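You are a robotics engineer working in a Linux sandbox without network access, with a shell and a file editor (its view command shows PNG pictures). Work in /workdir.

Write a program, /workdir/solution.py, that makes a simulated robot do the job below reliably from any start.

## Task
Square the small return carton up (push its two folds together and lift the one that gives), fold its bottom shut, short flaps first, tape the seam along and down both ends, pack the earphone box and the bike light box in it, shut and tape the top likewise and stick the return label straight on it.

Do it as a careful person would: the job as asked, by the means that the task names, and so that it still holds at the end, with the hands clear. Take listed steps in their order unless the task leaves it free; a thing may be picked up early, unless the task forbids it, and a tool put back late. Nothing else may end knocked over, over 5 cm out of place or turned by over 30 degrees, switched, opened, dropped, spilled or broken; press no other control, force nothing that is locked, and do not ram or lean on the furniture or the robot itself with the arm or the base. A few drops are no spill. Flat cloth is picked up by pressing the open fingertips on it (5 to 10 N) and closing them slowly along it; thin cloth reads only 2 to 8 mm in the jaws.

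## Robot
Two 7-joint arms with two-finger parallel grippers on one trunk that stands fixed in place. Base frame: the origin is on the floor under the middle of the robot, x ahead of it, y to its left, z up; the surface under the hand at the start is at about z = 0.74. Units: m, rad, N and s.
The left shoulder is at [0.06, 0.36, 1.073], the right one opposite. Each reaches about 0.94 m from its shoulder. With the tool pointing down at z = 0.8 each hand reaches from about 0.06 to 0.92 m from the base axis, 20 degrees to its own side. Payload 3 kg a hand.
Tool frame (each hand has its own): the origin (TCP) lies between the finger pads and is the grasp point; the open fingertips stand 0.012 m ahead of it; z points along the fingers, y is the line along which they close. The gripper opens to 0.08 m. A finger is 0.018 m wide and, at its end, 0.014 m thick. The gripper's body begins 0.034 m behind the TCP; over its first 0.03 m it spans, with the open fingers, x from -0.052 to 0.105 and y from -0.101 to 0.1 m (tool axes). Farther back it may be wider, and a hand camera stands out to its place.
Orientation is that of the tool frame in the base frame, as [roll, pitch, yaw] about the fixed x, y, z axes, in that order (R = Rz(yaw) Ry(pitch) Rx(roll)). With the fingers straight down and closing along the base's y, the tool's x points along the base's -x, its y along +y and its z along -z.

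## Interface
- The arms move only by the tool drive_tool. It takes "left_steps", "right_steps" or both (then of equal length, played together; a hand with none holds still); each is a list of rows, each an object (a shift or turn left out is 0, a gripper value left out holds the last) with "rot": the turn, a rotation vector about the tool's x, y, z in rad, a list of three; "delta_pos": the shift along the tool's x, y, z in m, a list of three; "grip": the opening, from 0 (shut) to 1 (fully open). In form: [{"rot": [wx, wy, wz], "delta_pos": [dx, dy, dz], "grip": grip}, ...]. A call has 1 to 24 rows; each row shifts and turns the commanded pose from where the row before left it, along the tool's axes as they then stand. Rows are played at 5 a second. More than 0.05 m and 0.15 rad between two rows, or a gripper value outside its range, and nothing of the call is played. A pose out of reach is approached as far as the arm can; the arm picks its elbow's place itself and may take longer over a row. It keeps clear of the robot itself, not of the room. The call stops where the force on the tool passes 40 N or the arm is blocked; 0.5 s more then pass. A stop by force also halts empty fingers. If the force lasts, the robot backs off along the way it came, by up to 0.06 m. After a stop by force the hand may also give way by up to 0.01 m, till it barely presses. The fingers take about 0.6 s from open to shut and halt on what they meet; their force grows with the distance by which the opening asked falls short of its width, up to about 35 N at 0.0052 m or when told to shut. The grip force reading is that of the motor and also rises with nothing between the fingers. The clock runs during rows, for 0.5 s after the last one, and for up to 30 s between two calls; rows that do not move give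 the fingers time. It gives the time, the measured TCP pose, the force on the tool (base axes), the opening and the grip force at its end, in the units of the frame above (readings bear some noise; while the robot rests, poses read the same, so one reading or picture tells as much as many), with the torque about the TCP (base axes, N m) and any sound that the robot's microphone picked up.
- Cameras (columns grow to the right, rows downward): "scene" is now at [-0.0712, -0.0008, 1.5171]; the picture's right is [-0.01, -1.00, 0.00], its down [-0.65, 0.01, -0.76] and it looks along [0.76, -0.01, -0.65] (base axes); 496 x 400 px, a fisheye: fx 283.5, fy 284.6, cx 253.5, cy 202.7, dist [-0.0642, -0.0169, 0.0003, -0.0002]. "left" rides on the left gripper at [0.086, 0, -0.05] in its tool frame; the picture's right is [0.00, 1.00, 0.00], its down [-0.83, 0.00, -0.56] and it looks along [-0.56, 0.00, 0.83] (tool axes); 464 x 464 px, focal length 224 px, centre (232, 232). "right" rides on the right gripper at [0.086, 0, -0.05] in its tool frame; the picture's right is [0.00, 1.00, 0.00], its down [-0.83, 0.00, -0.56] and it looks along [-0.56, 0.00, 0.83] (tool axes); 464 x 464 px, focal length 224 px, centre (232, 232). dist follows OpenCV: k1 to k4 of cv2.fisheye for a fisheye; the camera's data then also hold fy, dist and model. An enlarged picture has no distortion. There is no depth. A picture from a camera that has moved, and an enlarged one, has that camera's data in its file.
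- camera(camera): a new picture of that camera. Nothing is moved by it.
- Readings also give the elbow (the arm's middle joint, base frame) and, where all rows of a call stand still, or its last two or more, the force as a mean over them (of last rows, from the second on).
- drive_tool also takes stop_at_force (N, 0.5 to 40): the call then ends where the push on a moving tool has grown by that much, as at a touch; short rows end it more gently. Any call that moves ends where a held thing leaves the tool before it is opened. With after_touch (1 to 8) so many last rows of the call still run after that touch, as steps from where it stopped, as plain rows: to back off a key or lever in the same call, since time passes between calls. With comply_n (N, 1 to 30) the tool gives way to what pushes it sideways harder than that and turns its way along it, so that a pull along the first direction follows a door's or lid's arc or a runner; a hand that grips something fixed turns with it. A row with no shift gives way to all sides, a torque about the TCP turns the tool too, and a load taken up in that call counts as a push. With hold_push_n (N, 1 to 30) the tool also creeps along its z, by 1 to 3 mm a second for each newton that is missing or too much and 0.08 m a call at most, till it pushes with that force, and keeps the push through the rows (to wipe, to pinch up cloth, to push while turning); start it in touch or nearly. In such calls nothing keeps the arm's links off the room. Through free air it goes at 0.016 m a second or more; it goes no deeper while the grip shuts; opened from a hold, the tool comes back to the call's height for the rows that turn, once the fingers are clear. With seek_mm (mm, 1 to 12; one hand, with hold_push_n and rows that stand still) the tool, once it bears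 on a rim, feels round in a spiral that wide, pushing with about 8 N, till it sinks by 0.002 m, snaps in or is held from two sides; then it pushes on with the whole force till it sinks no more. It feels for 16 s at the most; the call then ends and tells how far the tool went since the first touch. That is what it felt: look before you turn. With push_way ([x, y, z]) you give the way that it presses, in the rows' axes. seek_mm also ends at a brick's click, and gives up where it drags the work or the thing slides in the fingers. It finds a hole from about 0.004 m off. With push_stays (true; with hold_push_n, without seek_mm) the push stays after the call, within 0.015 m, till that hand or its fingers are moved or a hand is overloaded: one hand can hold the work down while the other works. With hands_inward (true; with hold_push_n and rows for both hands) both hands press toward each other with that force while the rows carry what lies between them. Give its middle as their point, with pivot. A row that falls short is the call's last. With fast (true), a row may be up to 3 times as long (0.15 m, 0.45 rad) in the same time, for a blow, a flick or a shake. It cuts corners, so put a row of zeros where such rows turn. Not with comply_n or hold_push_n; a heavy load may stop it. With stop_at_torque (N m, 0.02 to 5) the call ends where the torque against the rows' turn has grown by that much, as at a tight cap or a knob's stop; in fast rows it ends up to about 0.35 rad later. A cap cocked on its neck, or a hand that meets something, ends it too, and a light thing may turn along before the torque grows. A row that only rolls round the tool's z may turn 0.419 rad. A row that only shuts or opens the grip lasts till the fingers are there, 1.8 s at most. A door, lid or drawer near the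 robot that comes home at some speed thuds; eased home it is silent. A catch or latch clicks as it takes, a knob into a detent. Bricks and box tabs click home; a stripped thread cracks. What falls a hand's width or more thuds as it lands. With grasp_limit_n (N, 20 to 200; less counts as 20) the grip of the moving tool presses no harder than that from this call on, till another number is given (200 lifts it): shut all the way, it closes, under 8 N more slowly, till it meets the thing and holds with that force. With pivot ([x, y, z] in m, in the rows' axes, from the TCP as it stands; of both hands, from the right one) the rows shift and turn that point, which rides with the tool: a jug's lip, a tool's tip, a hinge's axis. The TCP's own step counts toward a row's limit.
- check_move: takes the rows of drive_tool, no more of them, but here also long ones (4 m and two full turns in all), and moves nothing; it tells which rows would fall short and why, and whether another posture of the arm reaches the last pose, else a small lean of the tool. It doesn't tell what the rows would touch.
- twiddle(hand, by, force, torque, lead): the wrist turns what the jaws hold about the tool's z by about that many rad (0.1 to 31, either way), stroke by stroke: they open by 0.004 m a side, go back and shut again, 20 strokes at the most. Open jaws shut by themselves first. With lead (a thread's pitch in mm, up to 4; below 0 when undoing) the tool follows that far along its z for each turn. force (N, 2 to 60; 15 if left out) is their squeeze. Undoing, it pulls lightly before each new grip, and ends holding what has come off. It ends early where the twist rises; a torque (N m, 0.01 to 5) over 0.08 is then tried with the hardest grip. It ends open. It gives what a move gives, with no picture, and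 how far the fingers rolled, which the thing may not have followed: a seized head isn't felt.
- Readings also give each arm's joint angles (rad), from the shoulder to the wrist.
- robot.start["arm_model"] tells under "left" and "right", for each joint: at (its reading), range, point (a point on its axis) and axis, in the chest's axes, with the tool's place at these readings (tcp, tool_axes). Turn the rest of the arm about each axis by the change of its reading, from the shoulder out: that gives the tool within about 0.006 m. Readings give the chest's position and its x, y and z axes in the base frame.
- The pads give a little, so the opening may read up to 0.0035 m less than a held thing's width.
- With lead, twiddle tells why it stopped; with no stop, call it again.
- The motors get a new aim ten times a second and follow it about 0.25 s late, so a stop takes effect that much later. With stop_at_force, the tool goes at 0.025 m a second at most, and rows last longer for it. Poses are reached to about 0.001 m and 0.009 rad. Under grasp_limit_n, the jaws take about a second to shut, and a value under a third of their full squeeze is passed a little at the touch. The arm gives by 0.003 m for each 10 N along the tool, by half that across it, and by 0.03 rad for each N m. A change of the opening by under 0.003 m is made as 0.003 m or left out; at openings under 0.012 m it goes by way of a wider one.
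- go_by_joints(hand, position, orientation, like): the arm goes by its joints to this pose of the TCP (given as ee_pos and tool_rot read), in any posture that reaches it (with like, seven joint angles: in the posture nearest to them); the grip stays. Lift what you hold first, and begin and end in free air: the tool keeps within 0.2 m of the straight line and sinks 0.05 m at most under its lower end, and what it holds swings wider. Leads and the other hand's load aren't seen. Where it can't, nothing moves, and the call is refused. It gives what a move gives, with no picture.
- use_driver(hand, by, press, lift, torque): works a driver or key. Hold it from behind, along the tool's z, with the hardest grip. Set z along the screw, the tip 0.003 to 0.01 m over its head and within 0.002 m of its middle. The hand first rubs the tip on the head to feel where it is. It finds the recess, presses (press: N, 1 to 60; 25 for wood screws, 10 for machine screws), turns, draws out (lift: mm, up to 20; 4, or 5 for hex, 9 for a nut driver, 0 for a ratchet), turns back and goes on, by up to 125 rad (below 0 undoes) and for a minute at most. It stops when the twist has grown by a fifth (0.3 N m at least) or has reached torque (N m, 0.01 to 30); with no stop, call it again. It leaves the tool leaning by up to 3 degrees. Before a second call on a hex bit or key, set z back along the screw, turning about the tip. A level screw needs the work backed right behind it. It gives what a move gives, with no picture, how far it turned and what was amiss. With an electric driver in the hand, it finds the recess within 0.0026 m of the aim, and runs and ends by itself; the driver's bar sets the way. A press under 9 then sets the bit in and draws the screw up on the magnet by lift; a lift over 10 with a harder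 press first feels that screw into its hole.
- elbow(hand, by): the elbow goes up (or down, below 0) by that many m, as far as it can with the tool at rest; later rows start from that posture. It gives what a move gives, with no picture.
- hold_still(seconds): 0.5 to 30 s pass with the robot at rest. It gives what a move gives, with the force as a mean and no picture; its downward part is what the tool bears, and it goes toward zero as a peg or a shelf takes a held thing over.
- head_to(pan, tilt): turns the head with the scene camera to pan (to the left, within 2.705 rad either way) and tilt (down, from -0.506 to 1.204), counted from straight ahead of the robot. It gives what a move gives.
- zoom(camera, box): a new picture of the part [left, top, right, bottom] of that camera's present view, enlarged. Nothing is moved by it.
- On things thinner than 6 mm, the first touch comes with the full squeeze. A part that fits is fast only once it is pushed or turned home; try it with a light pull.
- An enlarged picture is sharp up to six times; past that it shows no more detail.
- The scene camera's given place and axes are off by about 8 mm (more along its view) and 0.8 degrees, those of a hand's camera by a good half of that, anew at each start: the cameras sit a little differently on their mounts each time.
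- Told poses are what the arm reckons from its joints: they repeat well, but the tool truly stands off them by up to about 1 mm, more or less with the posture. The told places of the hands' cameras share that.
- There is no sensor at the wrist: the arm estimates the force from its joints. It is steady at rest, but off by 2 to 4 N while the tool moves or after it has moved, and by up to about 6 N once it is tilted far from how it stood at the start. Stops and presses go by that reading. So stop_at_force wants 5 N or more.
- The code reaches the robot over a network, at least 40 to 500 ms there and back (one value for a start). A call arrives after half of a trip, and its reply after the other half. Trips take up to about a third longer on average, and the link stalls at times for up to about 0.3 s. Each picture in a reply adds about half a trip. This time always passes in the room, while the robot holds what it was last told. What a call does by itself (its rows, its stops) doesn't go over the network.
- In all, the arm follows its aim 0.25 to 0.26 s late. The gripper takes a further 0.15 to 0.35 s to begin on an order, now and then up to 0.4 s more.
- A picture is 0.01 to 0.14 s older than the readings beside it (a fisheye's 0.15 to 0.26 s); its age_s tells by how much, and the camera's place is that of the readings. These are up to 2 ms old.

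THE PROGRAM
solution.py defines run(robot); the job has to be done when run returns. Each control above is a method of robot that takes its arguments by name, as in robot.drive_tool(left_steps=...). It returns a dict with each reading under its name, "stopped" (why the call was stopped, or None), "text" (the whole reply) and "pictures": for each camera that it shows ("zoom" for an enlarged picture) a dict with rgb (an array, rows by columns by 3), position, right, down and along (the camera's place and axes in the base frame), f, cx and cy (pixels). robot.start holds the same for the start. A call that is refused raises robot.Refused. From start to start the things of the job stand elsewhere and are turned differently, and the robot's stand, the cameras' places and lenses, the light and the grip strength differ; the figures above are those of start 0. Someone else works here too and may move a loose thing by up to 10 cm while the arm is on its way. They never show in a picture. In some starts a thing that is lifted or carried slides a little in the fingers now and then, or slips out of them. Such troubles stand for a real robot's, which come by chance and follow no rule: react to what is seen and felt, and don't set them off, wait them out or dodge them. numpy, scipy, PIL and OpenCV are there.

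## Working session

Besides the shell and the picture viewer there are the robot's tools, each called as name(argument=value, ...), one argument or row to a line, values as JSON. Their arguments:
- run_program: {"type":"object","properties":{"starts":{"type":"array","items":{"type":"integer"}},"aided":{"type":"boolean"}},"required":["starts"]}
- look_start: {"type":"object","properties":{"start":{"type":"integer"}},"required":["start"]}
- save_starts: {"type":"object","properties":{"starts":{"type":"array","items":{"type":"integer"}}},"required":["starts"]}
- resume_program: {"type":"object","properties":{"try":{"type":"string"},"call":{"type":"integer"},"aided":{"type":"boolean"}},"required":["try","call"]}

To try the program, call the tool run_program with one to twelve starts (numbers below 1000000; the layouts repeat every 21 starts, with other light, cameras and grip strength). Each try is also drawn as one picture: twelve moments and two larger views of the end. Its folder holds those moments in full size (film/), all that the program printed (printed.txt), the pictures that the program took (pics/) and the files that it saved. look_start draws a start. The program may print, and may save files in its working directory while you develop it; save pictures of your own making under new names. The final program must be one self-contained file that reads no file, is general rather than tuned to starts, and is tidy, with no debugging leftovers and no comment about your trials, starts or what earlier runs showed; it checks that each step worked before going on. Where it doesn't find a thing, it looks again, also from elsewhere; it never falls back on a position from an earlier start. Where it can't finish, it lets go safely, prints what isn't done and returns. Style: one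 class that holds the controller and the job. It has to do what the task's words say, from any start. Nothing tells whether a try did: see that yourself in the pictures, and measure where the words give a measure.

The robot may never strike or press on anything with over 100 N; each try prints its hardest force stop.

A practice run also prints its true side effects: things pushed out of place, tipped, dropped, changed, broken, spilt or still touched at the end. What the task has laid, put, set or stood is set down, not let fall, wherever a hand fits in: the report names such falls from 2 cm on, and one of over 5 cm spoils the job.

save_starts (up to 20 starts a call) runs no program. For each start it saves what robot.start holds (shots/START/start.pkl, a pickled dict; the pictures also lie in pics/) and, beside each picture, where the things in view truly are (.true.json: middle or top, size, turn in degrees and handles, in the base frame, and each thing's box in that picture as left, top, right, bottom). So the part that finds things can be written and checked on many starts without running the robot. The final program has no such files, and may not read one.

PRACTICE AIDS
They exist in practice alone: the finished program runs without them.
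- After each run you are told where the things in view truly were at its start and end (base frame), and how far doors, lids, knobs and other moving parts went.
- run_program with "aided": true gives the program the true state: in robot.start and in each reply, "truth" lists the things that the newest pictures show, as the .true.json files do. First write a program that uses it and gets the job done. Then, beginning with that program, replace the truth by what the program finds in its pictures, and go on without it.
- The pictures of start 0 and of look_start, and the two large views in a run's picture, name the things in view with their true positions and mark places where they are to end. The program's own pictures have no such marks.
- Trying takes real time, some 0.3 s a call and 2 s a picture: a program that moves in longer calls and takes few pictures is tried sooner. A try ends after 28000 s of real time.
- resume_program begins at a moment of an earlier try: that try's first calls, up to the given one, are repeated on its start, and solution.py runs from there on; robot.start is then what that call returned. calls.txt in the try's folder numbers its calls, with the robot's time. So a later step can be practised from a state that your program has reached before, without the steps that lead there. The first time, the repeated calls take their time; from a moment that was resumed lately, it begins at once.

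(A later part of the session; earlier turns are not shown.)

View /workdir/tmp/a.png

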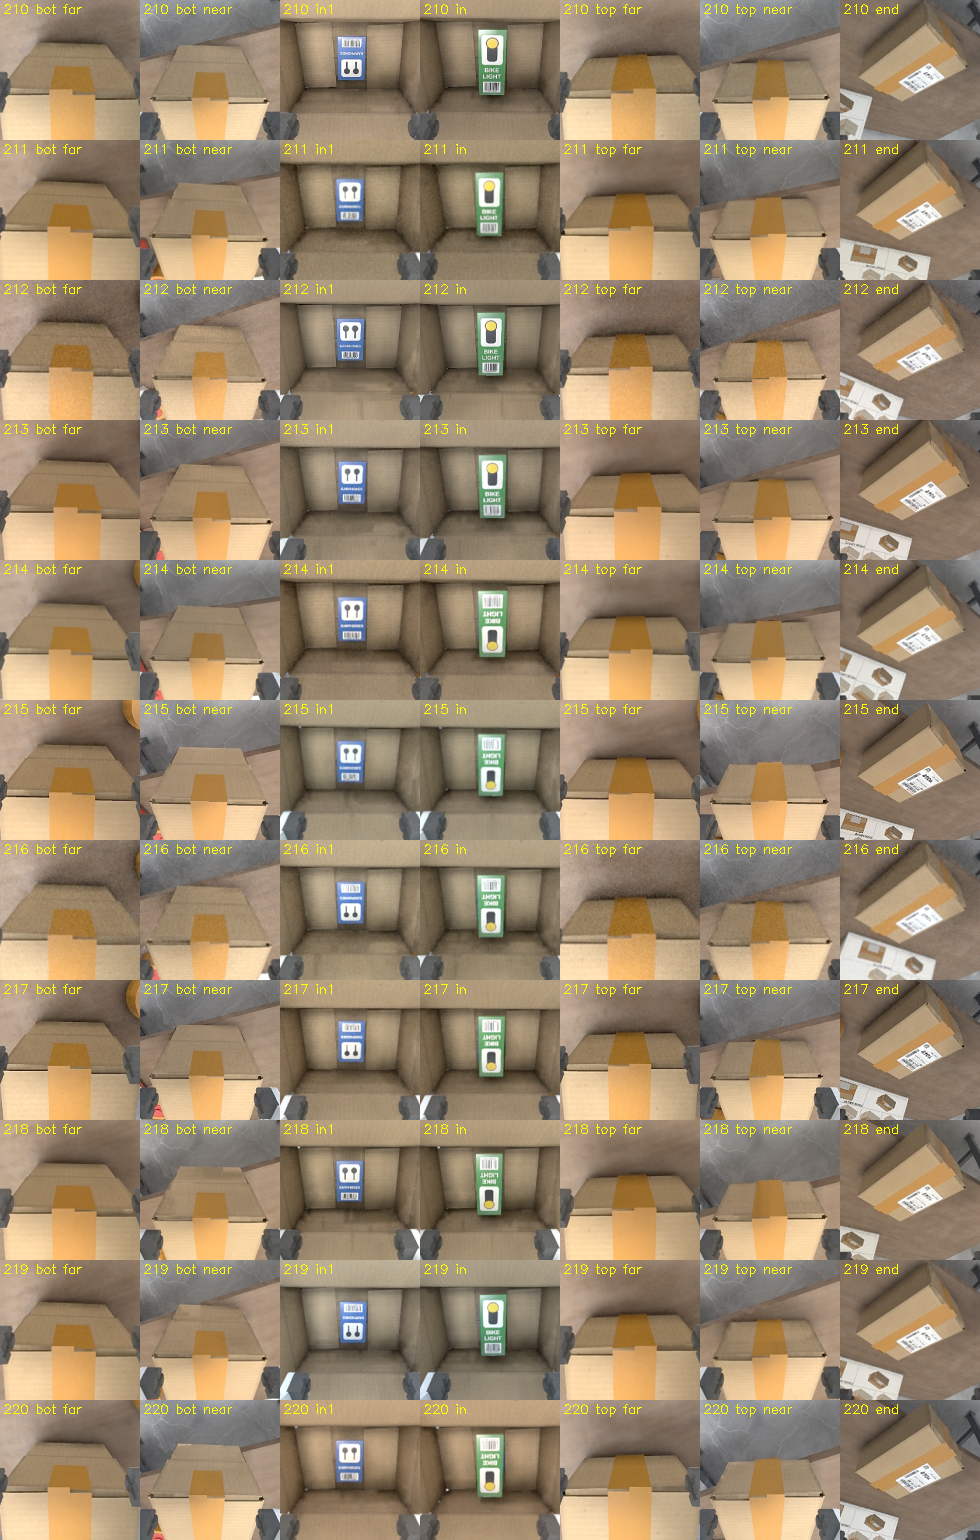

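run_program(
  starts=[221,222,223,224,225,226,227,228,229,230],
)

```text
start 221: the program ran to its end; ended at 1125 s after 462 calls; force stops 0; side effects: none; picture: runs/101_start221/film.png
truly, at the start (base frame, m): small return carton middle [0.695, 0.105, 0.742], turned -90.0 degrees; earphone box middle [0.714, 0.309, 0.757], turned 180.0 degrees; small return carton inside top [0.653, 0.105, 0.818], turned -90.0 degrees; bike light box middle [0.806, 0.388, 0.76], turned -151.0 degrees; return label middle [0.715, -0.417, 0.815], turned -117.0 degrees; small return carton back bottom flap middle [0.609, -0.044, 0.751], turned to 0.0 degrees (shut 90.0, open 0.0); small return carton back wall middle [0.695, -0.044, 0.751], turned to 178.0 degrees (shut 90.0, open 0.0); red tape gun middle [0.722, -0.214, 0.769], turned -1.0 degrees; small return carton back top flap middle [0.781, -0.045, 0.751], turned to 0.0 degrees (shut 90.0, open 0.0); small return carton front bottom flap middle [0.609, 0.105, 0.742], turned to 0.0 degrees (shut 90.0, open 0.0); small return carton left bottom flap middle [0.612, 0.141, 0.748], turned to 0.0 degrees (shut 90.0, open 0.0); small return carton left wall middle [0.695, 0.141, 0.748], turned to 2.0 degrees (shut 90.0, open 0.0); small return carton front top flap middle [0.781, 0.105, 0.742], turned to 0.0 degrees (shut 90.0, open 0.0); small return carton left top flap middle [0.777, 0.14, 0.748], turned to 0.0 degrees (shut 90.0, open 0.0); label feeder middle [0.745, -0.432, 0.777], turned -117.0 degrees
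truly, at the end (base frame, m): small return carton middle [0.66, 0.086, 0.79], turned -17.0 degrees; return label middle [0.649, 0.049, 0.84], turned -107.0 degrees; small return carton left top flap middle [0.57, 0.034, 0.834], turned to 89.9 degrees (shut 90.0, open 0.0); small return carton front top flap middle [0.649, 0.05, 0.838], turned to 90.2 degrees (shut 90.0, open 0.0); small return carton back top flap middle [0.632, -0.026, 0.838], turned to 90.0 degrees (shut 90.0, open 0.0)
truly, parts that move: small return carton back bottom flap turns from 90 (shut) to 0 (open) degrees: 0 at the start, -4.9 to 90.3 on the way, 90 at the end; small return carton back wall turns from 90 (shut) to 0 (open) degrees: 178 at the start, 45 to 178 on the way, 92.3 at the end; small return carton back top flap turns from 90 (shut) to 0 (open) degrees: 0 at the start, -51.4 to 90.3 on the way, 90 at the end; small return carton front bottom flap turns from 90 (shut) to 0 (open) degrees: 0 at the start, -3.9 to 90.3 on the way, 90 at the end; small return carton left bottom flap turns from 90 (shut) to 0 (open) degrees: 0 at the start, -0.2 to 122.8 on the way, 89.7 at the end; small return carton left wall turns from 90 (shut) to 0 (open) degrees: 2 at the start, 2 to 135 on the way, 87.7 at the end; small return carton front top flap turns from 90 (shut) to 0 (open) degrees: 0 at the start, -52.3 to 90.3 on the way, 90.2 at the end; small return carton left top flap turns from 90 (shut) to 0 (open) degrees: 0 at the start, -0.1 to 113.7 on the way, 89.9 at the end
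The carton is packed, taped and labelled.

start 222: the program ran to its end; ended at 1033 s after 476 calls; force stops 0; side effects: none; picture: runs/101_start222/film.png
truly, at the start (base frame, m): earphone box middle [0.696, 0.408, 0.757], turned 88.0 degrees; small return carton inside top [0.653, 0.155, 0.818], turned -90.0 degrees; bike light box middle [0.895, 0.309, 0.76], turned 0.0 degrees; return label middle [0.738, -0.375, 0.815], turned -90.0 degrees; small return carton left bottom flap middle [0.613, 0.19, 0.748], turned to 0.0 degrees (shut 90.0, open 0.0); small return carton front bottom flap middle [0.609, 0.155, 0.742], turned to 0.0 degrees (shut 90.0, open 0.0); small return carton left wall middle [0.695, 0.19, 0.748], turned to 2.0 degrees (shut 90.0, open 0.0); small return carton back bottom flap middle [0.609, 0.005, 0.751], turned to 0.0 degrees (shut 90.0, open 0.0); small return carton back wall middle [0.695, 0.005, 0.751], turned to 178.0 degrees (shut 90.0, open 0.0); red tape gun middle [0.719, -0.212, 0.769], turned 0.0 degrees; small return carton left top flap middle [0.777, 0.19, 0.748], turned to 0.0 degrees (shut 90.0, open 0.0); small return carton front top flap middle [0.781, 0.155, 0.742], turned to 0.0 degrees (shut 90.0, open 0.0); small return carton back top flap middle [0.781, 0.005, 0.751], turned to 0.0 degrees (shut 90.0, open 0.0)
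truly, at the end (base frame, m): small return carton middle [0.655, 0.111, 0.79], turned -15.0 degrees; return label middle [0.644, 0.075, 0.84], turned -105.0 degrees; small return carton left top flap middle [0.565, 0.057, 0.834], turned to 89.9 degrees (shut 90.0, open 0.0); small return carton front top flap middle [0.645, 0.075, 0.838], turned to 90.2 degrees (shut 90.0, open 0.0); small return carton left wall middle [0.528, 0.067, 0.79], turned to 89.3 degrees (shut 90.0, open 0.0)
truly, parts that move: small return carton left bottom flap turns from 90 (shut) to 0 (open) degrees: 0 at the start, 0 to 119.8 on the way, 89.7 at the end; small return carton front bottom flap turns from 90 (shut) to 0 (open) degrees: 0 at the start, 0 to 90.3 on the way, 90 at the end; small return carton left wall turns from 90 (shut) to 0 (open) degrees: 2 at the start, 2 to 135 on the way, 89.3 at the end; small return carton back bottom flap turns from 90 (shut) to 0 (open) degrees: 0 at the start, -2.2 to 90.3 on the way, 90 at the end; small return carton back wall turns from 90 (shut) to 0 (open) degrees: 178 at the start, 45 to 178 on the way, 90.7 at the end; small return carton left top flap turns from 90 (shut) to 0 (open) degrees: 0 at the start, 0 to 111.7 on the way, 89.9 at the end; small return carton front top flap turns from 90 (shut) to 0 (open) degrees: 0 at the start, -52.7 to 90.3 on the way, 90.2 at the end; small return carton back top flap turns from 90 (shut) to 0 (open) degrees: 0 at the start, -51.1 to 90 on the way, 89.9 at the end
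The carton is packed, taped and labelled.

start 223: the program ran to its end; ended at 1131 s after 451 calls; force stops 0; side effects: none; picture: runs/101_start223/film.png
truly, at the start (base frame, m): earphone box middle [0.706, 0.36, 0.757], turned -84.0 degrees; small return carton inside top [0.644, 0.176, 0.818], turned -95.0 degrees; bike light box middle [0.847, 0.348, 0.76], turned 47.0 degrees; return label middle [0.693, -0.391, 0.815], turned -73.0 degrees; small return carton left bottom flap middle [0.607, 0.214, 0.748], turned to 0.0 degrees (shut 90.0, open 0.0); small return carton front bottom flap middle [0.6, 0.179, 0.742], turned to 0.0 degrees (shut 90.0, open 0.0); small return carton back bottom flap middle [0.587, 0.03, 0.751], turned to 0.0 degrees (shut 90.0, open 0.0); small return carton back wall middle [0.673, 0.023, 0.751], turned to 178.0 degrees (shut 90.0, open 0.0); small return carton left wall middle [0.689, 0.207, 0.748], turned to 2.0 degrees (shut 90.0, open 0.0); small return carton back top flap middle [0.759, 0.015, 0.751], turned to 0.0 degrees (shut 90.0, open 0.0); small return carton left top flap middle [0.771, 0.2, 0.748], turned to 0.0 degrees (shut 90.0, open 0.0); label feeder middle [0.725, -0.381, 0.777], turned -73.0 degrees
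truly, at the end (base frame, m): small return carton middle [0.665, 0.078, 0.79], turned -19.0 degrees; return label middle [0.653, 0.04, 0.84], turned -109.0 degrees; small return carton left top flap middle [0.573, 0.03, 0.834], turned to 89.7 degrees (shut 90.0, open 0.0); small return carton back top flap middle [0.632, -0.033, 0.838], turned to 89.8 degrees (shut 90.0, open 0.0); small return carton front top flap middle [0.652, 0.042, 0.838], turned to 90.0 degrees (shut 90.0, open 0.0)
truly, parts that move: small return carton left bottom flap turns from 90 (shut) to 0 (open) degrees: 0 at the start, -0.1 to 121.1 on the way, 89.7 at the end; small return carton front bottom flap turns from 90 (shut) to 0 (open) degrees: 0 at the start, -3.8 to 90.3 on the way, 90 at the end; small return carton back bottom flap turns from 90 (shut) to 0 (open) degrees: 0 at the start, -4.6 to 90.3 on the way, 90 at the end; small return carton back wall turns from 90 (shut) to 0 (open) degrees: 178 at the start, 45 to 178 on the way, 91.8 at the end; small return carton left wall turns from 90 (shut) to 0 (open) degrees: 2 at the start, 2 to 135 on the way, 88.2 at the end; small return carton back top flap turns from 90 (shut) to 0 (open) degrees: 0 at the start, -51.2 to 90 on the way, 89.8 at the end; small return carton left top flap turns from 90 (shut) to 0 (open) degrees: 0 at the start, 0 to 113 on the way, 89.7 at the end; small return carton right bottom flap turns from 90 (shut) to 0 (open) degrees: -0 at the start, -0.2 to 117.4 on the way, 89.7 at the end
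The carton is packed, taped and labelled.

start 224: the program ran to its end; ended at 977 s after 460 calls; force stops 0; side effects: none; picture: runs/101_start224/film.png
truly, at the start (base frame, m): earphone box middle [0.687, 0.331, 0.757], turned -177.0 degrees; small return carton inside top [0.703, 0.155, 0.818], turned -90.0 degrees; bike light box middle [0.838, 0.404, 0.76], turned -166.0 degrees; return label middle [0.788, -0.375, 0.815], turned -90.0 degrees; small return carton left bottom flap middle [0.663, 0.19, 0.748], turned to 0.0 degrees (shut 90.0, open 0.0); small return carton back bottom flap middle [0.659, 0.005, 0.751], turned to 0.0 degrees (shut 90.0, open 0.0); small return carton right bottom flap middle [0.663, -0.03, 0.744], turned to -0.0 degrees (shut 90.0, open 0.0); small return carton front bottom flap middle [0.659, 0.155, 0.742], turned to 0.0 degrees (shut 90.0, open 0.0); small return carton left wall middle [0.745, 0.19, 0.748], turned to 2.0 degrees (shut 90.0, open 0.0); small return carton back wall middle [0.745, 0.005, 0.751], turned to 178.0 degrees (shut 90.0, open 0.0); small return carton left top flap middle [0.827, 0.19, 0.748], turned to 0.0 degrees (shut 90.0, open 0.0); red tape gun middle [0.769, -0.212, 0.769], turned 0.0 degrees; small return carton front top flap middle [0.831, 0.155, 0.742], turned to 0.0 degrees (shut 90.0, open 0.0); small return carton back top flap middle [0.831, 0.005, 0.751], turned to 0.0 degrees (shut 90.0, open 0.0)
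truly, at the end (base frame, m): small return carton middle [0.659, 0.114, 0.79], turned -17.0 degrees; return label middle [0.648, 0.076, 0.84], turned -107.0 degrees; small return carton left top flap middle [0.569, 0.063, 0.834], turned to 89.7 degrees (shut 90.0, open 0.0); small return carton front top flap middle [0.647, 0.077, 0.838], turned to 89.9 degrees (shut 90.0, open 0.0); small return carton left wall middle [0.532, 0.073, 0.79], turned to 87.7 degrees (shut 90.0, open 0.0)
truly, parts that move: small return carton left bottom flap turns from 90 (shut) to 0 (open) degrees: 0 at the start, 0 to 123.9 on the way, 89.7 at the end; small return carton back bottom flap turns from 90 (shut) to 0 (open) degrees: 0 at the start, -2.6 to 90.3 on the way, 90 at the end; small return carton right bottom flap turns from 90 (shut) to 0 (open) degrees: -0 at the start, -0.1 to 114.5 on the way, 89.7 at the end; small return carton front bottom flap turns from 90 (shut) to 0 (open) degrees: 0 at the start, -1.7 to 90.3 on the way, 90 at the end; small return carton left wall turns from 90 (shut) to 0 (open) degrees: 2 at the start, 2 to 135 on the way, 87.7 at the end; small return carton back wall turns from 90 (shut) to 0 (open) degrees: 178 at the start, 45 to 178 on the way, 92.3 at the end; small return carton left top flap turns from 90 (shut) to 0 (open) degrees: 0 at the start, 0 to 111.2 on the way, 89.7 at the end; small return carton front top flap turns from 90 (shut) to 0 (open) degrees: 0 at the start, -51.9 to 90 on the way, 89.9 at the end
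The carton is packed, taped and labelled.

start 225: the program ran to its end; ended at 1394 s after 598 calls; force stops 0; side effects: none; picture: runs/101_start225/film.png
truly, at the start (base frame, m): earphone box middle [0.685, 0.417, 0.757], turned -38.0 degrees; small return carton inside top [0.617, 0.176, 0.818], turned -85.0 degrees; bike light box middle [0.935, 0.289, 0.76], turned 127.0 degrees; return label middle [0.759, -0.404, 0.815], turned -98.0 degrees; small return carton left bottom flap middle [0.573, 0.207, 0.748], turned to 0.0 degrees (shut 90.0, open 0.0); small return carton front bottom flap middle [0.573, 0.172, 0.742], turned to 0.0 degrees (shut 90.0, open 0.0); small return carton left wall middle [0.655, 0.215, 0.748], turned to 2.0 degrees (shut 90.0, open 0.0); small return carton back bottom flap middle [0.587, 0.023, 0.751], turned to 0.0 degrees (shut 90.0, open 0.0); small return carton left top flap middle [0.737, 0.223, 0.748], turned to 0.0 degrees (shut 90.0, open 0.0); small return carton front top flap middle [0.745, 0.189, 0.742], turned to 0.0 degrees (shut 90.0, open 0.0); small return carton back wall middle [0.673, 0.031, 0.751], turned to 178.0 degrees (shut 90.0, open 0.0)
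truly, at the end (base frame, m): small return carton middle [0.649, 0.108, 0.79], turned -18.0 degrees; return label middle [0.638, 0.071, 0.84], turned -108.0 degrees; small return carton left top flap middle [0.558, 0.059, 0.834], turned to 89.7 degrees (shut 90.0, open 0.0); small return carton front top flap middle [0.637, 0.072, 0.838], turned to 89.9 degrees (shut 90.0, open 0.0); small return carton left wall middle [0.522, 0.07, 0.79], turned to 87.9 degrees (shut 90.0, open 0.0)
truly, parts that move: small return carton left bottom flap turns from 90 (shut) to 0 (open) degrees: 0 at the start, 0 to 124.3 on the way, 89.7 at the end; small return carton front bottom flap turns from 90 (shut) to 0 (open) degrees: 0 at the start, -0.8 to 90.3 on the way, 89.9 at the end; small return carton left wall turns from 90 (shut) to 0 (open) degrees: 2 at the start, 2 to 135 on the way, 87.9 at the end; small return carton back bottom flap turns from 90 (shut) to 0 (open) degrees: 0 at the start, -2.1 to 90.3 on the way, 89.9 at the end; small return carton left top flap turns from 90 (shut) to 0 (open) degrees: 0 at the start, -0.4 to 118 on the way, 89.7 at the end; small return carton front top flap turns from 90 (shut) to 0 (open) degrees: 0 at the start, -52 to 90 on the way, 89.9 at the end; small return carton back wall turns from 90 (shut) to 0 (open) degrees: 178 at the start, 45 to 178 on the way, 92.1 at the end; small return carton back top flap turns from 90 (shut) to 0 (open) degrees: 0 at the start, -52.5 to 90.3 on the way, 89.9 at the end
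Mishap: stopped in row 10 (right hand): the held thing left the tool; the commanded pose is now the measured one
The carton is packed, taped and labelled.

start 226: the program ran to its end; ended at 1551 s after 677 calls; force stops 0; side effects: none; picture: runs/101_start226/film.png
truly, at the start (base frame, m): small return carton middle [0.658, 0.023, 0.742], turned -71.0 degrees; earphone box middle [0.874, 0.115, 0.757], turned 29.0 degrees; small return carton inside top [0.618, 0.01, 0.818], turned -71.0 degrees; bike light box middle [0.725, 0.267, 0.76], turned 105.0 degrees; return label middle [0.627, -0.506, 0.815], turned -86.0 degrees; small return carton back bottom flap middle [0.624, -0.146, 0.751], turned to 0.0 degrees (shut 90.0, open 0.0); small return carton left bottom flap middle [0.568, 0.03, 0.748], turned to 0.0 degrees (shut 90.0, open 0.0); small return carton left wall middle [0.646, 0.057, 0.748], turned to 2.0 degrees (shut 90.0, open 0.0); small return carton front bottom flap middle [0.576, -0.005, 0.742], turned to 0.0 degrees (shut 90.0, open 0.0); small return carton back wall middle [0.706, -0.119, 0.751], turned to 178.0 degrees (shut 90.0, open 0.0); small return carton left top flap middle [0.724, 0.083, 0.748], turned to 0.0 degrees (shut 90.0, open 0.0); small return carton front top flap middle [0.739, 0.051, 0.742], turned to 0.0 degrees (shut 90.0, open 0.0); red tape gun middle [0.752, -0.32, 0.769], turned -4.0 degrees; small return carton back top flap middle [0.788, -0.091, 0.751], turned to 0.0 degrees (shut 90.0, open 0.0); label feeder middle [0.66, -0.503, 0.777], turned -86.0 degrees
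truly, at the end (base frame, m): small return carton middle [0.664, 0.076, 0.79], turned -20.0 degrees; return label middle [0.649, 0.039, 0.84], turned -110.0 degrees; small return carton left top flap middle [0.572, 0.029, 0.834], turned to 89.8 degrees (shut 90.0, open 0.0); small return carton back top flap middle [0.63, -0.035, 0.838], turned to 90.0 degrees (shut 90.0, open 0.0); small return carton front top flap middle [0.651, 0.04, 0.838], turned to 90.1 degrees (shut 90.0, open 0.0)
truly, parts that move: small return carton back bottom flap turns from 90 (shut) to 0 (open) degrees: 0 at the start, -5.4 to 90.3 on the way, 89.9 at the end; small return carton left bottom flap turns from 90 (shut) to 0 (open) degrees: 0 at the start, -0.1 to 119.3 on the way, 89.7 at the end; small return carton left wall turns from 90 (shut) to 0 (open) degrees: 2 at the start, 2 to 135 on the way, 87.9 at the end; small return carton front bottom flap turns from 90 (shut) to 0 (open) degrees: 0 at the start, -3.9 to 90.3 on the way, 89.9 at the end; small return carton back wall turns from 90 (shut) to 0 (open) degrees: 178 at the start, 45 to 178 on the way, 92.1 at the end; small return carton left top flap turns from 90 (shut) to 0 (open) degrees: 0 at the start, -0.5 to 118.4 on the way, 89.8 at the end; small return carton front top flap turns from 90 (shut) to 0 (open) degrees: 0 at the start, -52.1 to 90.3 on the way, 90.1 at the end; small return carton back top flap turns from 90 (shut) to 0 (open) degrees: 0 at the start, -52.8 to 90.3 on the way, 90 at the end
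Mishap: stopped in row 4 (right hand): the held thing left the tool; the commanded pose is now the measured one
The carton is packed, taped and labelled.

start 227: the program ran to its end; ended at 1180 s after 457 calls; force stops 0; side effects: none; picture: runs/101_start227/film.png
truly, at the start (base frame, m): earphone box middle [0.776, 0.382, 0.757], turned -17.0 degrees; small return carton inside top [0.658, 0.199, 0.818], turned -104.0 degrees; bike light box middle [0.662, 0.381, 0.76], turned 41.0 degrees; return label middle [0.664, -0.439, 0.815], turned -104.0 degrees; small return carton right bottom flap middle [0.575, 0.028, 0.744], turned to -0.0 degrees (shut 90.0, open 0.0); small return carton back bottom flap middle [0.579, 0.063, 0.751], turned to 0.0 degrees (shut 90.0, open 0.0); small return carton left bottom flap middle [0.627, 0.242, 0.748], turned to 0.0 degrees (shut 90.0, open 0.0); small return carton back wall middle [0.663, 0.043, 0.751], turned to 178.0 degrees (shut 90.0, open 0.0); small return carton front bottom flap middle [0.615, 0.209, 0.742], turned to 0.0 degrees (shut 90.0, open 0.0); small return carton left wall middle [0.707, 0.223, 0.748], turned to 2.0 degrees (shut 90.0, open 0.0); small return carton back top flap middle [0.747, 0.023, 0.751], turned to 0.0 degrees (shut 90.0, open 0.0); small return carton left top flap middle [0.787, 0.203, 0.748], turned to 0.0 degrees (shut 90.0, open 0.0)
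truly, at the end (base frame, m): small return carton middle [0.668, 0.076, 0.79], turned -19.0 degrees; return label middle [0.658, 0.037, 0.84], turned -109.0 degrees; small return carton left top flap middle [0.576, 0.027, 0.834], turned to 89.7 degrees (shut 90.0, open 0.0); small return carton back top flap middle [0.636, -0.036, 0.838], turned to 89.9 degrees (shut 90.0, open 0.0); small return carton front top flap middle [0.656, 0.039, 0.838], turned to 90.0 degrees (shut 90.0, open 0.0)
truly, parts that move: small return carton right bottom flap turns from 90 (shut) to 0 (open) degrees: -0 at the start, -0.2 to 116.9 on the way, 89.7 at the end; small return carton back bottom flap turns from 90 (shut) to 0 (open) degrees: 0 at the start, -2.2 to 90.3 on the way, 90 at the end; small return carton left bottom flap turns from 90 (shut) to 0 (open) degrees: 0 at the start, -0.3 to 119.4 on the way, 89.7 at the end; small return carton back wall turns from 90 (shut) to 0 (open) degrees: 178 at the start, 45 to 178 on the way, 92.3 at the end; small return carton front bottom flap turns from 90 (shut) to 0 (open) degrees: 0 at the start, -1.4 to 90.3 on the way, 90 at the end; small return carton left wall turns from 90 (shut) to 0 (open) degrees: 2 at the start, 2 to 135 on the way, 87.7 at the end; small return carton back top flap turns from 90 (shut) to 0 (open) degrees: 0 at the start, -51.3 to 90.2 on the way, 89.9 at the end; small return carton left top flap turns from 90 (shut) to 0 (open) degrees: 0 at the start, 0 to 114.4 on the way, 89.7 at the end
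The carton is packed, taped and labelled.

start 228: the program ran to its end; ended at 984 s after 460 calls; force stops 0; side effects: none; picture: runs/101_start228/film.png
truly, at the start (base frame, m): small return carton middle [0.721, 0.032, 0.742], turned -103.0 degrees; earphone box middle [0.728, 0.218, 0.757], turned -105.0 degrees; small return carton inside top [0.68, 0.041, 0.818], turned -103.0 degrees; bike light box middle [0.814, 0.446, 0.76], turned -121.0 degrees; return label middle [0.693, -0.46, 0.815], turned -100.0 degrees; small return carton left bottom flap middle [0.649, 0.084, 0.748], turned to 0.0 degrees (shut 90.0, open 0.0); small return carton front bottom flap middle [0.637, 0.051, 0.742], turned to 0.0 degrees (shut 90.0, open 0.0); small return carton left wall middle [0.729, 0.066, 0.748], turned to 2.0 degrees (shut 90.0, open 0.0); small return carton back wall middle [0.689, -0.115, 0.751], turned to 178.0 degrees (shut 90.0, open 0.0); small return carton back bottom flap middle [0.605, -0.096, 0.751], turned to 0.0 degrees (shut 90.0, open 0.0); red tape gun middle [0.792, -0.294, 0.769], turned 5.0 degrees; label feeder middle [0.726, -0.466, 0.777], turned -100.0 degrees; small return carton back top flap middle [0.773, -0.133, 0.751], turned to 0.0 degrees (shut 90.0, open 0.0); small return carton left top flap middle [0.81, 0.048, 0.748], turned to 0.0 degrees (shut 90.0, open 0.0); small return carton front top flap middle [0.806, 0.013, 0.742], turned to 0.0 degrees (shut 90.0, open 0.0)
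truly, at the end (base frame, m): small return carton middle [0.662, 0.074, 0.79], turned -18.0 degrees; return label middle [0.652, 0.036, 0.84], turned -108.0 degrees; small return carton left top flap middle [0.571, 0.024, 0.834], turned to 89.8 degrees (shut 90.0, open 0.0); small return carton back top flap middle [0.631, -0.038, 0.838], turned to 90.1 degrees (shut 90.0, open 0.0); small return carton front top flap middle [0.65, 0.038, 0.838], turned to 90.1 degrees (shut 90.0, open 0.0); small return carton back wall middle [0.62, -0.074, 0.79], turned to 92.2 degrees (shut 90.0, open 0.0)
truly, parts that move: small return carton left bottom flap turns from 90 (shut) to 0 (open) degrees: 0 at the start, 0 to 121.4 on the way, 89.7 at the end; small return carton front bottom flap turns from 90 (shut) to 0 (open) degrees: 0 at the start, -1.3 to 90.3 on the way, 90 at the end; small return carton left wall turns from 90 (shut) to 0 (open) degrees: 2 at the start, 2 to 135 on the way, 87.8 at the end; small return carton back wall turns from 90 (shut) to 0 (open) degrees: 178 at the start, 45 to 178 on the way, 92.2 at the end; small return carton back bottom flap turns from 90 (shut) to 0 (open) degrees: 0 at the start, -2.2 to 90.3 on the way, 90 at the end; small return carton back top flap turns from 90 (shut) to 0 (open) degrees: 0 at the start, -51.3 to 90.3 on the way, 90.1 at the end; small return carton left top flap turns from 90 (shut) to 0 (open) degrees: 0 at the start, 0 to 113.9 on the way, 89.8 at the end; small return carton front top flap turns from 90 (shut) to 0 (open) degrees: 0 at the start, -52.9 to 90.2 on the way, 90.1 at the end
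The carton is packed, taped and labelled.

start 229: the program ran to its end; ended at 1031 s after 472 calls; force stops 0; side effects: none; picture: runs/101_start229/film.png
truly, at the start (base frame, m): earphone box middle [0.667, 0.403, 0.757], turned 8.0 degrees; small return carton inside top [0.653, 0.105, 0.818], turned -90.0 degrees; bike light box middle [0.888, 0.081, 0.76], turned 125.0 degrees; return label middle [0.738, -0.425, 0.815], turned -90.0 degrees; red tape gun middle [0.719, -0.262, 0.769], turned 0.0 degrees; small return carton left bottom flap middle [0.613, 0.14, 0.748], turned to 0.0 degrees (shut 90.0, open 0.0); small return carton right bottom flap middle [0.613, -0.08, 0.744], turned to -0.0 degrees (shut 90.0, open 0.0); small return carton back bottom flap middle [0.609, -0.045, 0.751], turned to 0.0 degrees (shut 90.0, open 0.0); small return carton back wall middle [0.695, -0.045, 0.751], turned to 178.0 degrees (shut 90.0, open 0.0); small return carton front bottom flap middle [0.609, 0.105, 0.742], turned to 0.0 degrees (shut 90.0, open 0.0); label feeder middle [0.771, -0.425, 0.777], turned -90.0 degrees; small return carton back top flap middle [0.781, -0.045, 0.751], turned to 0.0 degrees (shut 90.0, open 0.0); small return carton left wall middle [0.695, 0.14, 0.748], turned to 2.0 degrees (shut 90.0, open 0.0); small return carton left top flap middle [0.777, 0.14, 0.748], turned to 0.0 degrees (shut 90.0, open 0.0)
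truly, at the end (base frame, m): small return carton middle [0.665, 0.076, 0.79], turned -20.0 degrees; return label middle [0.653, 0.037, 0.841], turned -109.0 degrees; small return carton left top flap middle [0.573, 0.028, 0.834], turned to 89.7 degrees (shut 90.0, open 0.0); small return carton back top flap middle [0.632, -0.035, 0.839], turned to 88.9 degrees (shut 90.0, open 0.0); small return carton front top flap middle [0.652, 0.04, 0.839], turned to 89.0 degrees (shut 90.0, open 0.0)
truly, parts that move: small return carton left bottom flap turns from 90 (shut) to 0 (open) degrees: 0 at the start, -0.3 to 123 on the way, 89.7 at the end; small return carton right bottom flap turns from 90 (shut) to 0 (open) degrees: -0 at the start, -0.1 to 112.6 on the way, 89.7 at the end; small return carton back bottom flap turns from 90 (shut) to 0 (open) degrees: 0 at the start, -2.2 to 90.3 on the way, 89.9 at the end; small return carton back wall turns from 90 (shut) to 0 (open) degrees: 178 at the start, 45 to 178 on the way, 92.3 at the end; small return carton front bottom flap turns from 90 (shut) to 0 (open) degrees: 0 at the start, -1.2 to 90.3 on the way, 89.9 at the end; small return carton back top flap turns from 90 (shut) to 0 (open) degrees: 0 at the start, -51.5 to 89.1 on the way, 88.9 at the end; small return carton left wall turns from 90 (shut) to 0 (open) degrees: 2 at the start, 2 to 135 on the way, 87.7 at the end; small return carton left top flap turns from 90 (shut) to 0 (open) degrees: 0 at the start, -0.4 to 112.7 on the way, 89.7 at the end
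The carton is packed, taped and labelled.

start 230: the program ran to its end; ended at 1024 s after 483 calls; force stops 0; side effects: none; picture: runs/101_start230/film.png
truly, at the start (base frame, m): earphone box middle [0.575, 0.429, 0.757], turned 140.0 degrees; small return carton inside top [0.653, 0.105, 0.818], turned -90.0 degrees; bike light box middle [0.883, 0.034, 0.76], turned 131.0 degrees; return label middle [0.738, -0.425, 0.815], turned -90.0 degrees; small return carton left bottom flap middle [0.613, 0.14, 0.748], turned to 0.0 degrees (shut 90.0, open 0.0); small return carton front bottom flap middle [0.609, 0.105, 0.742], turned to 0.0 degrees (shut 90.0, open 0.0); small return carton left wall middle [0.695, 0.14, 0.748], turned to 2.0 degrees (shut 90.0, open 0.0); small return carton back bottom flap middle [0.609, -0.045, 0.751], turned to 0.0 degrees (shut 90.0, open 0.0); small return carton back wall middle [0.695, -0.045, 0.751], turned to 178.0 degrees (shut 90.0, open 0.0); red tape gun middle [0.719, -0.262, 0.769], turned 0.0 degrees; small return carton left top flap middle [0.777, 0.14, 0.748], turned to 0.0 degrees (shut 90.0, open 0.0); small return carton front top flap middle [0.781, 0.105, 0.742], turned to 0.0 degrees (shut 90.0, open 0.0); small return carton back top flap middle [0.781, -0.045, 0.751], turned to 0.0 degrees (shut 90.0, open 0.0)
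truly, at the end (base frame, m): small return carton middle [0.664, 0.074, 0.79], turned -19.0 degrees; return label middle [0.652, 0.036, 0.84], turned -109.0 degrees; small return carton left top flap middle [0.572, 0.026, 0.834], turned to 89.7 degrees (shut 90.0, open 0.0); small return carton back top flap middle [0.631, -0.036, 0.838], turned to 90.0 degrees (shut 90.0, open 0.0); small return carton front top flap middle [0.652, 0.038, 0.838], turned to 90.0 degrees (shut 90.0, open 0.0)
truly, parts that move: small return carton left bottom flap turns from 90 (shut) to 0 (open) degrees: 0 at the start, -0.1 to 122.3 on the way, 89.7 at the end; small return carton front bottom flap turns from 90 (shut) to 0 (open) degrees: 0 at the start, -2.6 to 90.3 on the way, 89.9 at the end; small return carton left wall turns from 90 (shut) to 0 (open) degrees: 2 at the start, 2 to 135 on the way, 88 at the end; small return carton back bottom flap turns from 90 (shut) to 0 (open) degrees: 0 at the start, -3.8 to 90.3 on the way, 89.9 at the end; small return carton back wall turns from 90 (shut) to 0 (open) degrees: 178 at the start, 45 to 178 on the way, 92 at the end; small return carton left top flap turns from 90 (shut) to 0 (open) degrees: 0 at the start, -0.5 to 113.6 on the way, 89.7 at the end; small return carton front top flap turns from 90 (shut) to 0 (open) degrees: 0 at the start, -52.6 to 90.1 on the way, 90 at the end; small return carton back top flap turns from 90 (shut) to 0 (open) degrees: 0 at the start, -52.1 to 90.2 on the way, 90 at the end
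Mishap: stopped in row 1 (left hand): the held thing left the tool; the commanded pose is now the measured one
The carton is packed, taped and labelled.
```

```bash
cd /workdir && cmp solution.py runs/101_start230/solution.py && cmp solution.py runs/100_start210/solution.py && echo "solution.py is the tried file"; grep -n "open(\|pickle\|truth" solution.py; python3 proof.py 101 0 10; grep -c "left the tool" runs/10[01]_start*/printed.txt | grep -v ":0"; grep -v "left the tool\|packed, taped" runs/10[01]_start*/printed.txt | cut -c1-150; grep -l "packed, taped" runs/10[01]_start*/printed.txt | wc -l
```

```text
solution.py is the tried file
runs/100_start210/printed.txt:2
runs/100_start214/printed.txt:3
runs/100_start216/printed.txt:1
runs/100_start218/printed.txt:1
runs/100_start220/printed.txt:1
runs/101_start225/printed.txt:1
runs/101_start226/printed.txt:1
runs/101_start230/printed.txt:1
runs/100_start212/printed.txt:Mishap: the earphone box is not in the hand
runs/100_start213/printed.txt:Mishap: stopped in row 3 (left hand): the force on the tool passed its limit at 40 N (the readings are from after the st
runs/100_start215/printed.txt:Mishap: stopped in row 7 (left hand): the force on the tool changed by as much as was asked; the commanded pose now lies
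21
```

View /workdir/tmp/a.png

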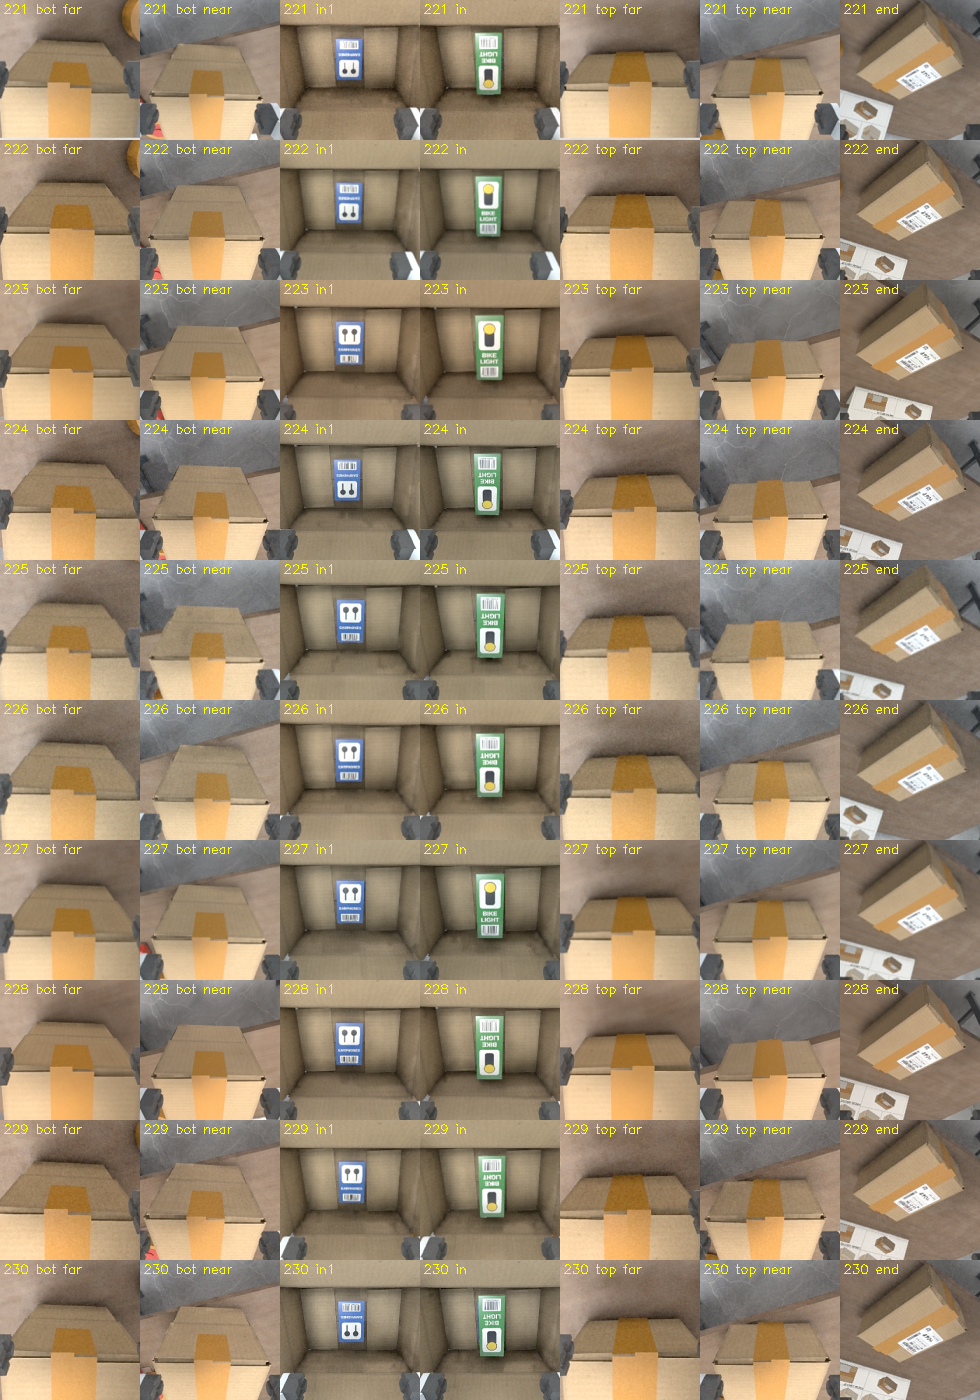

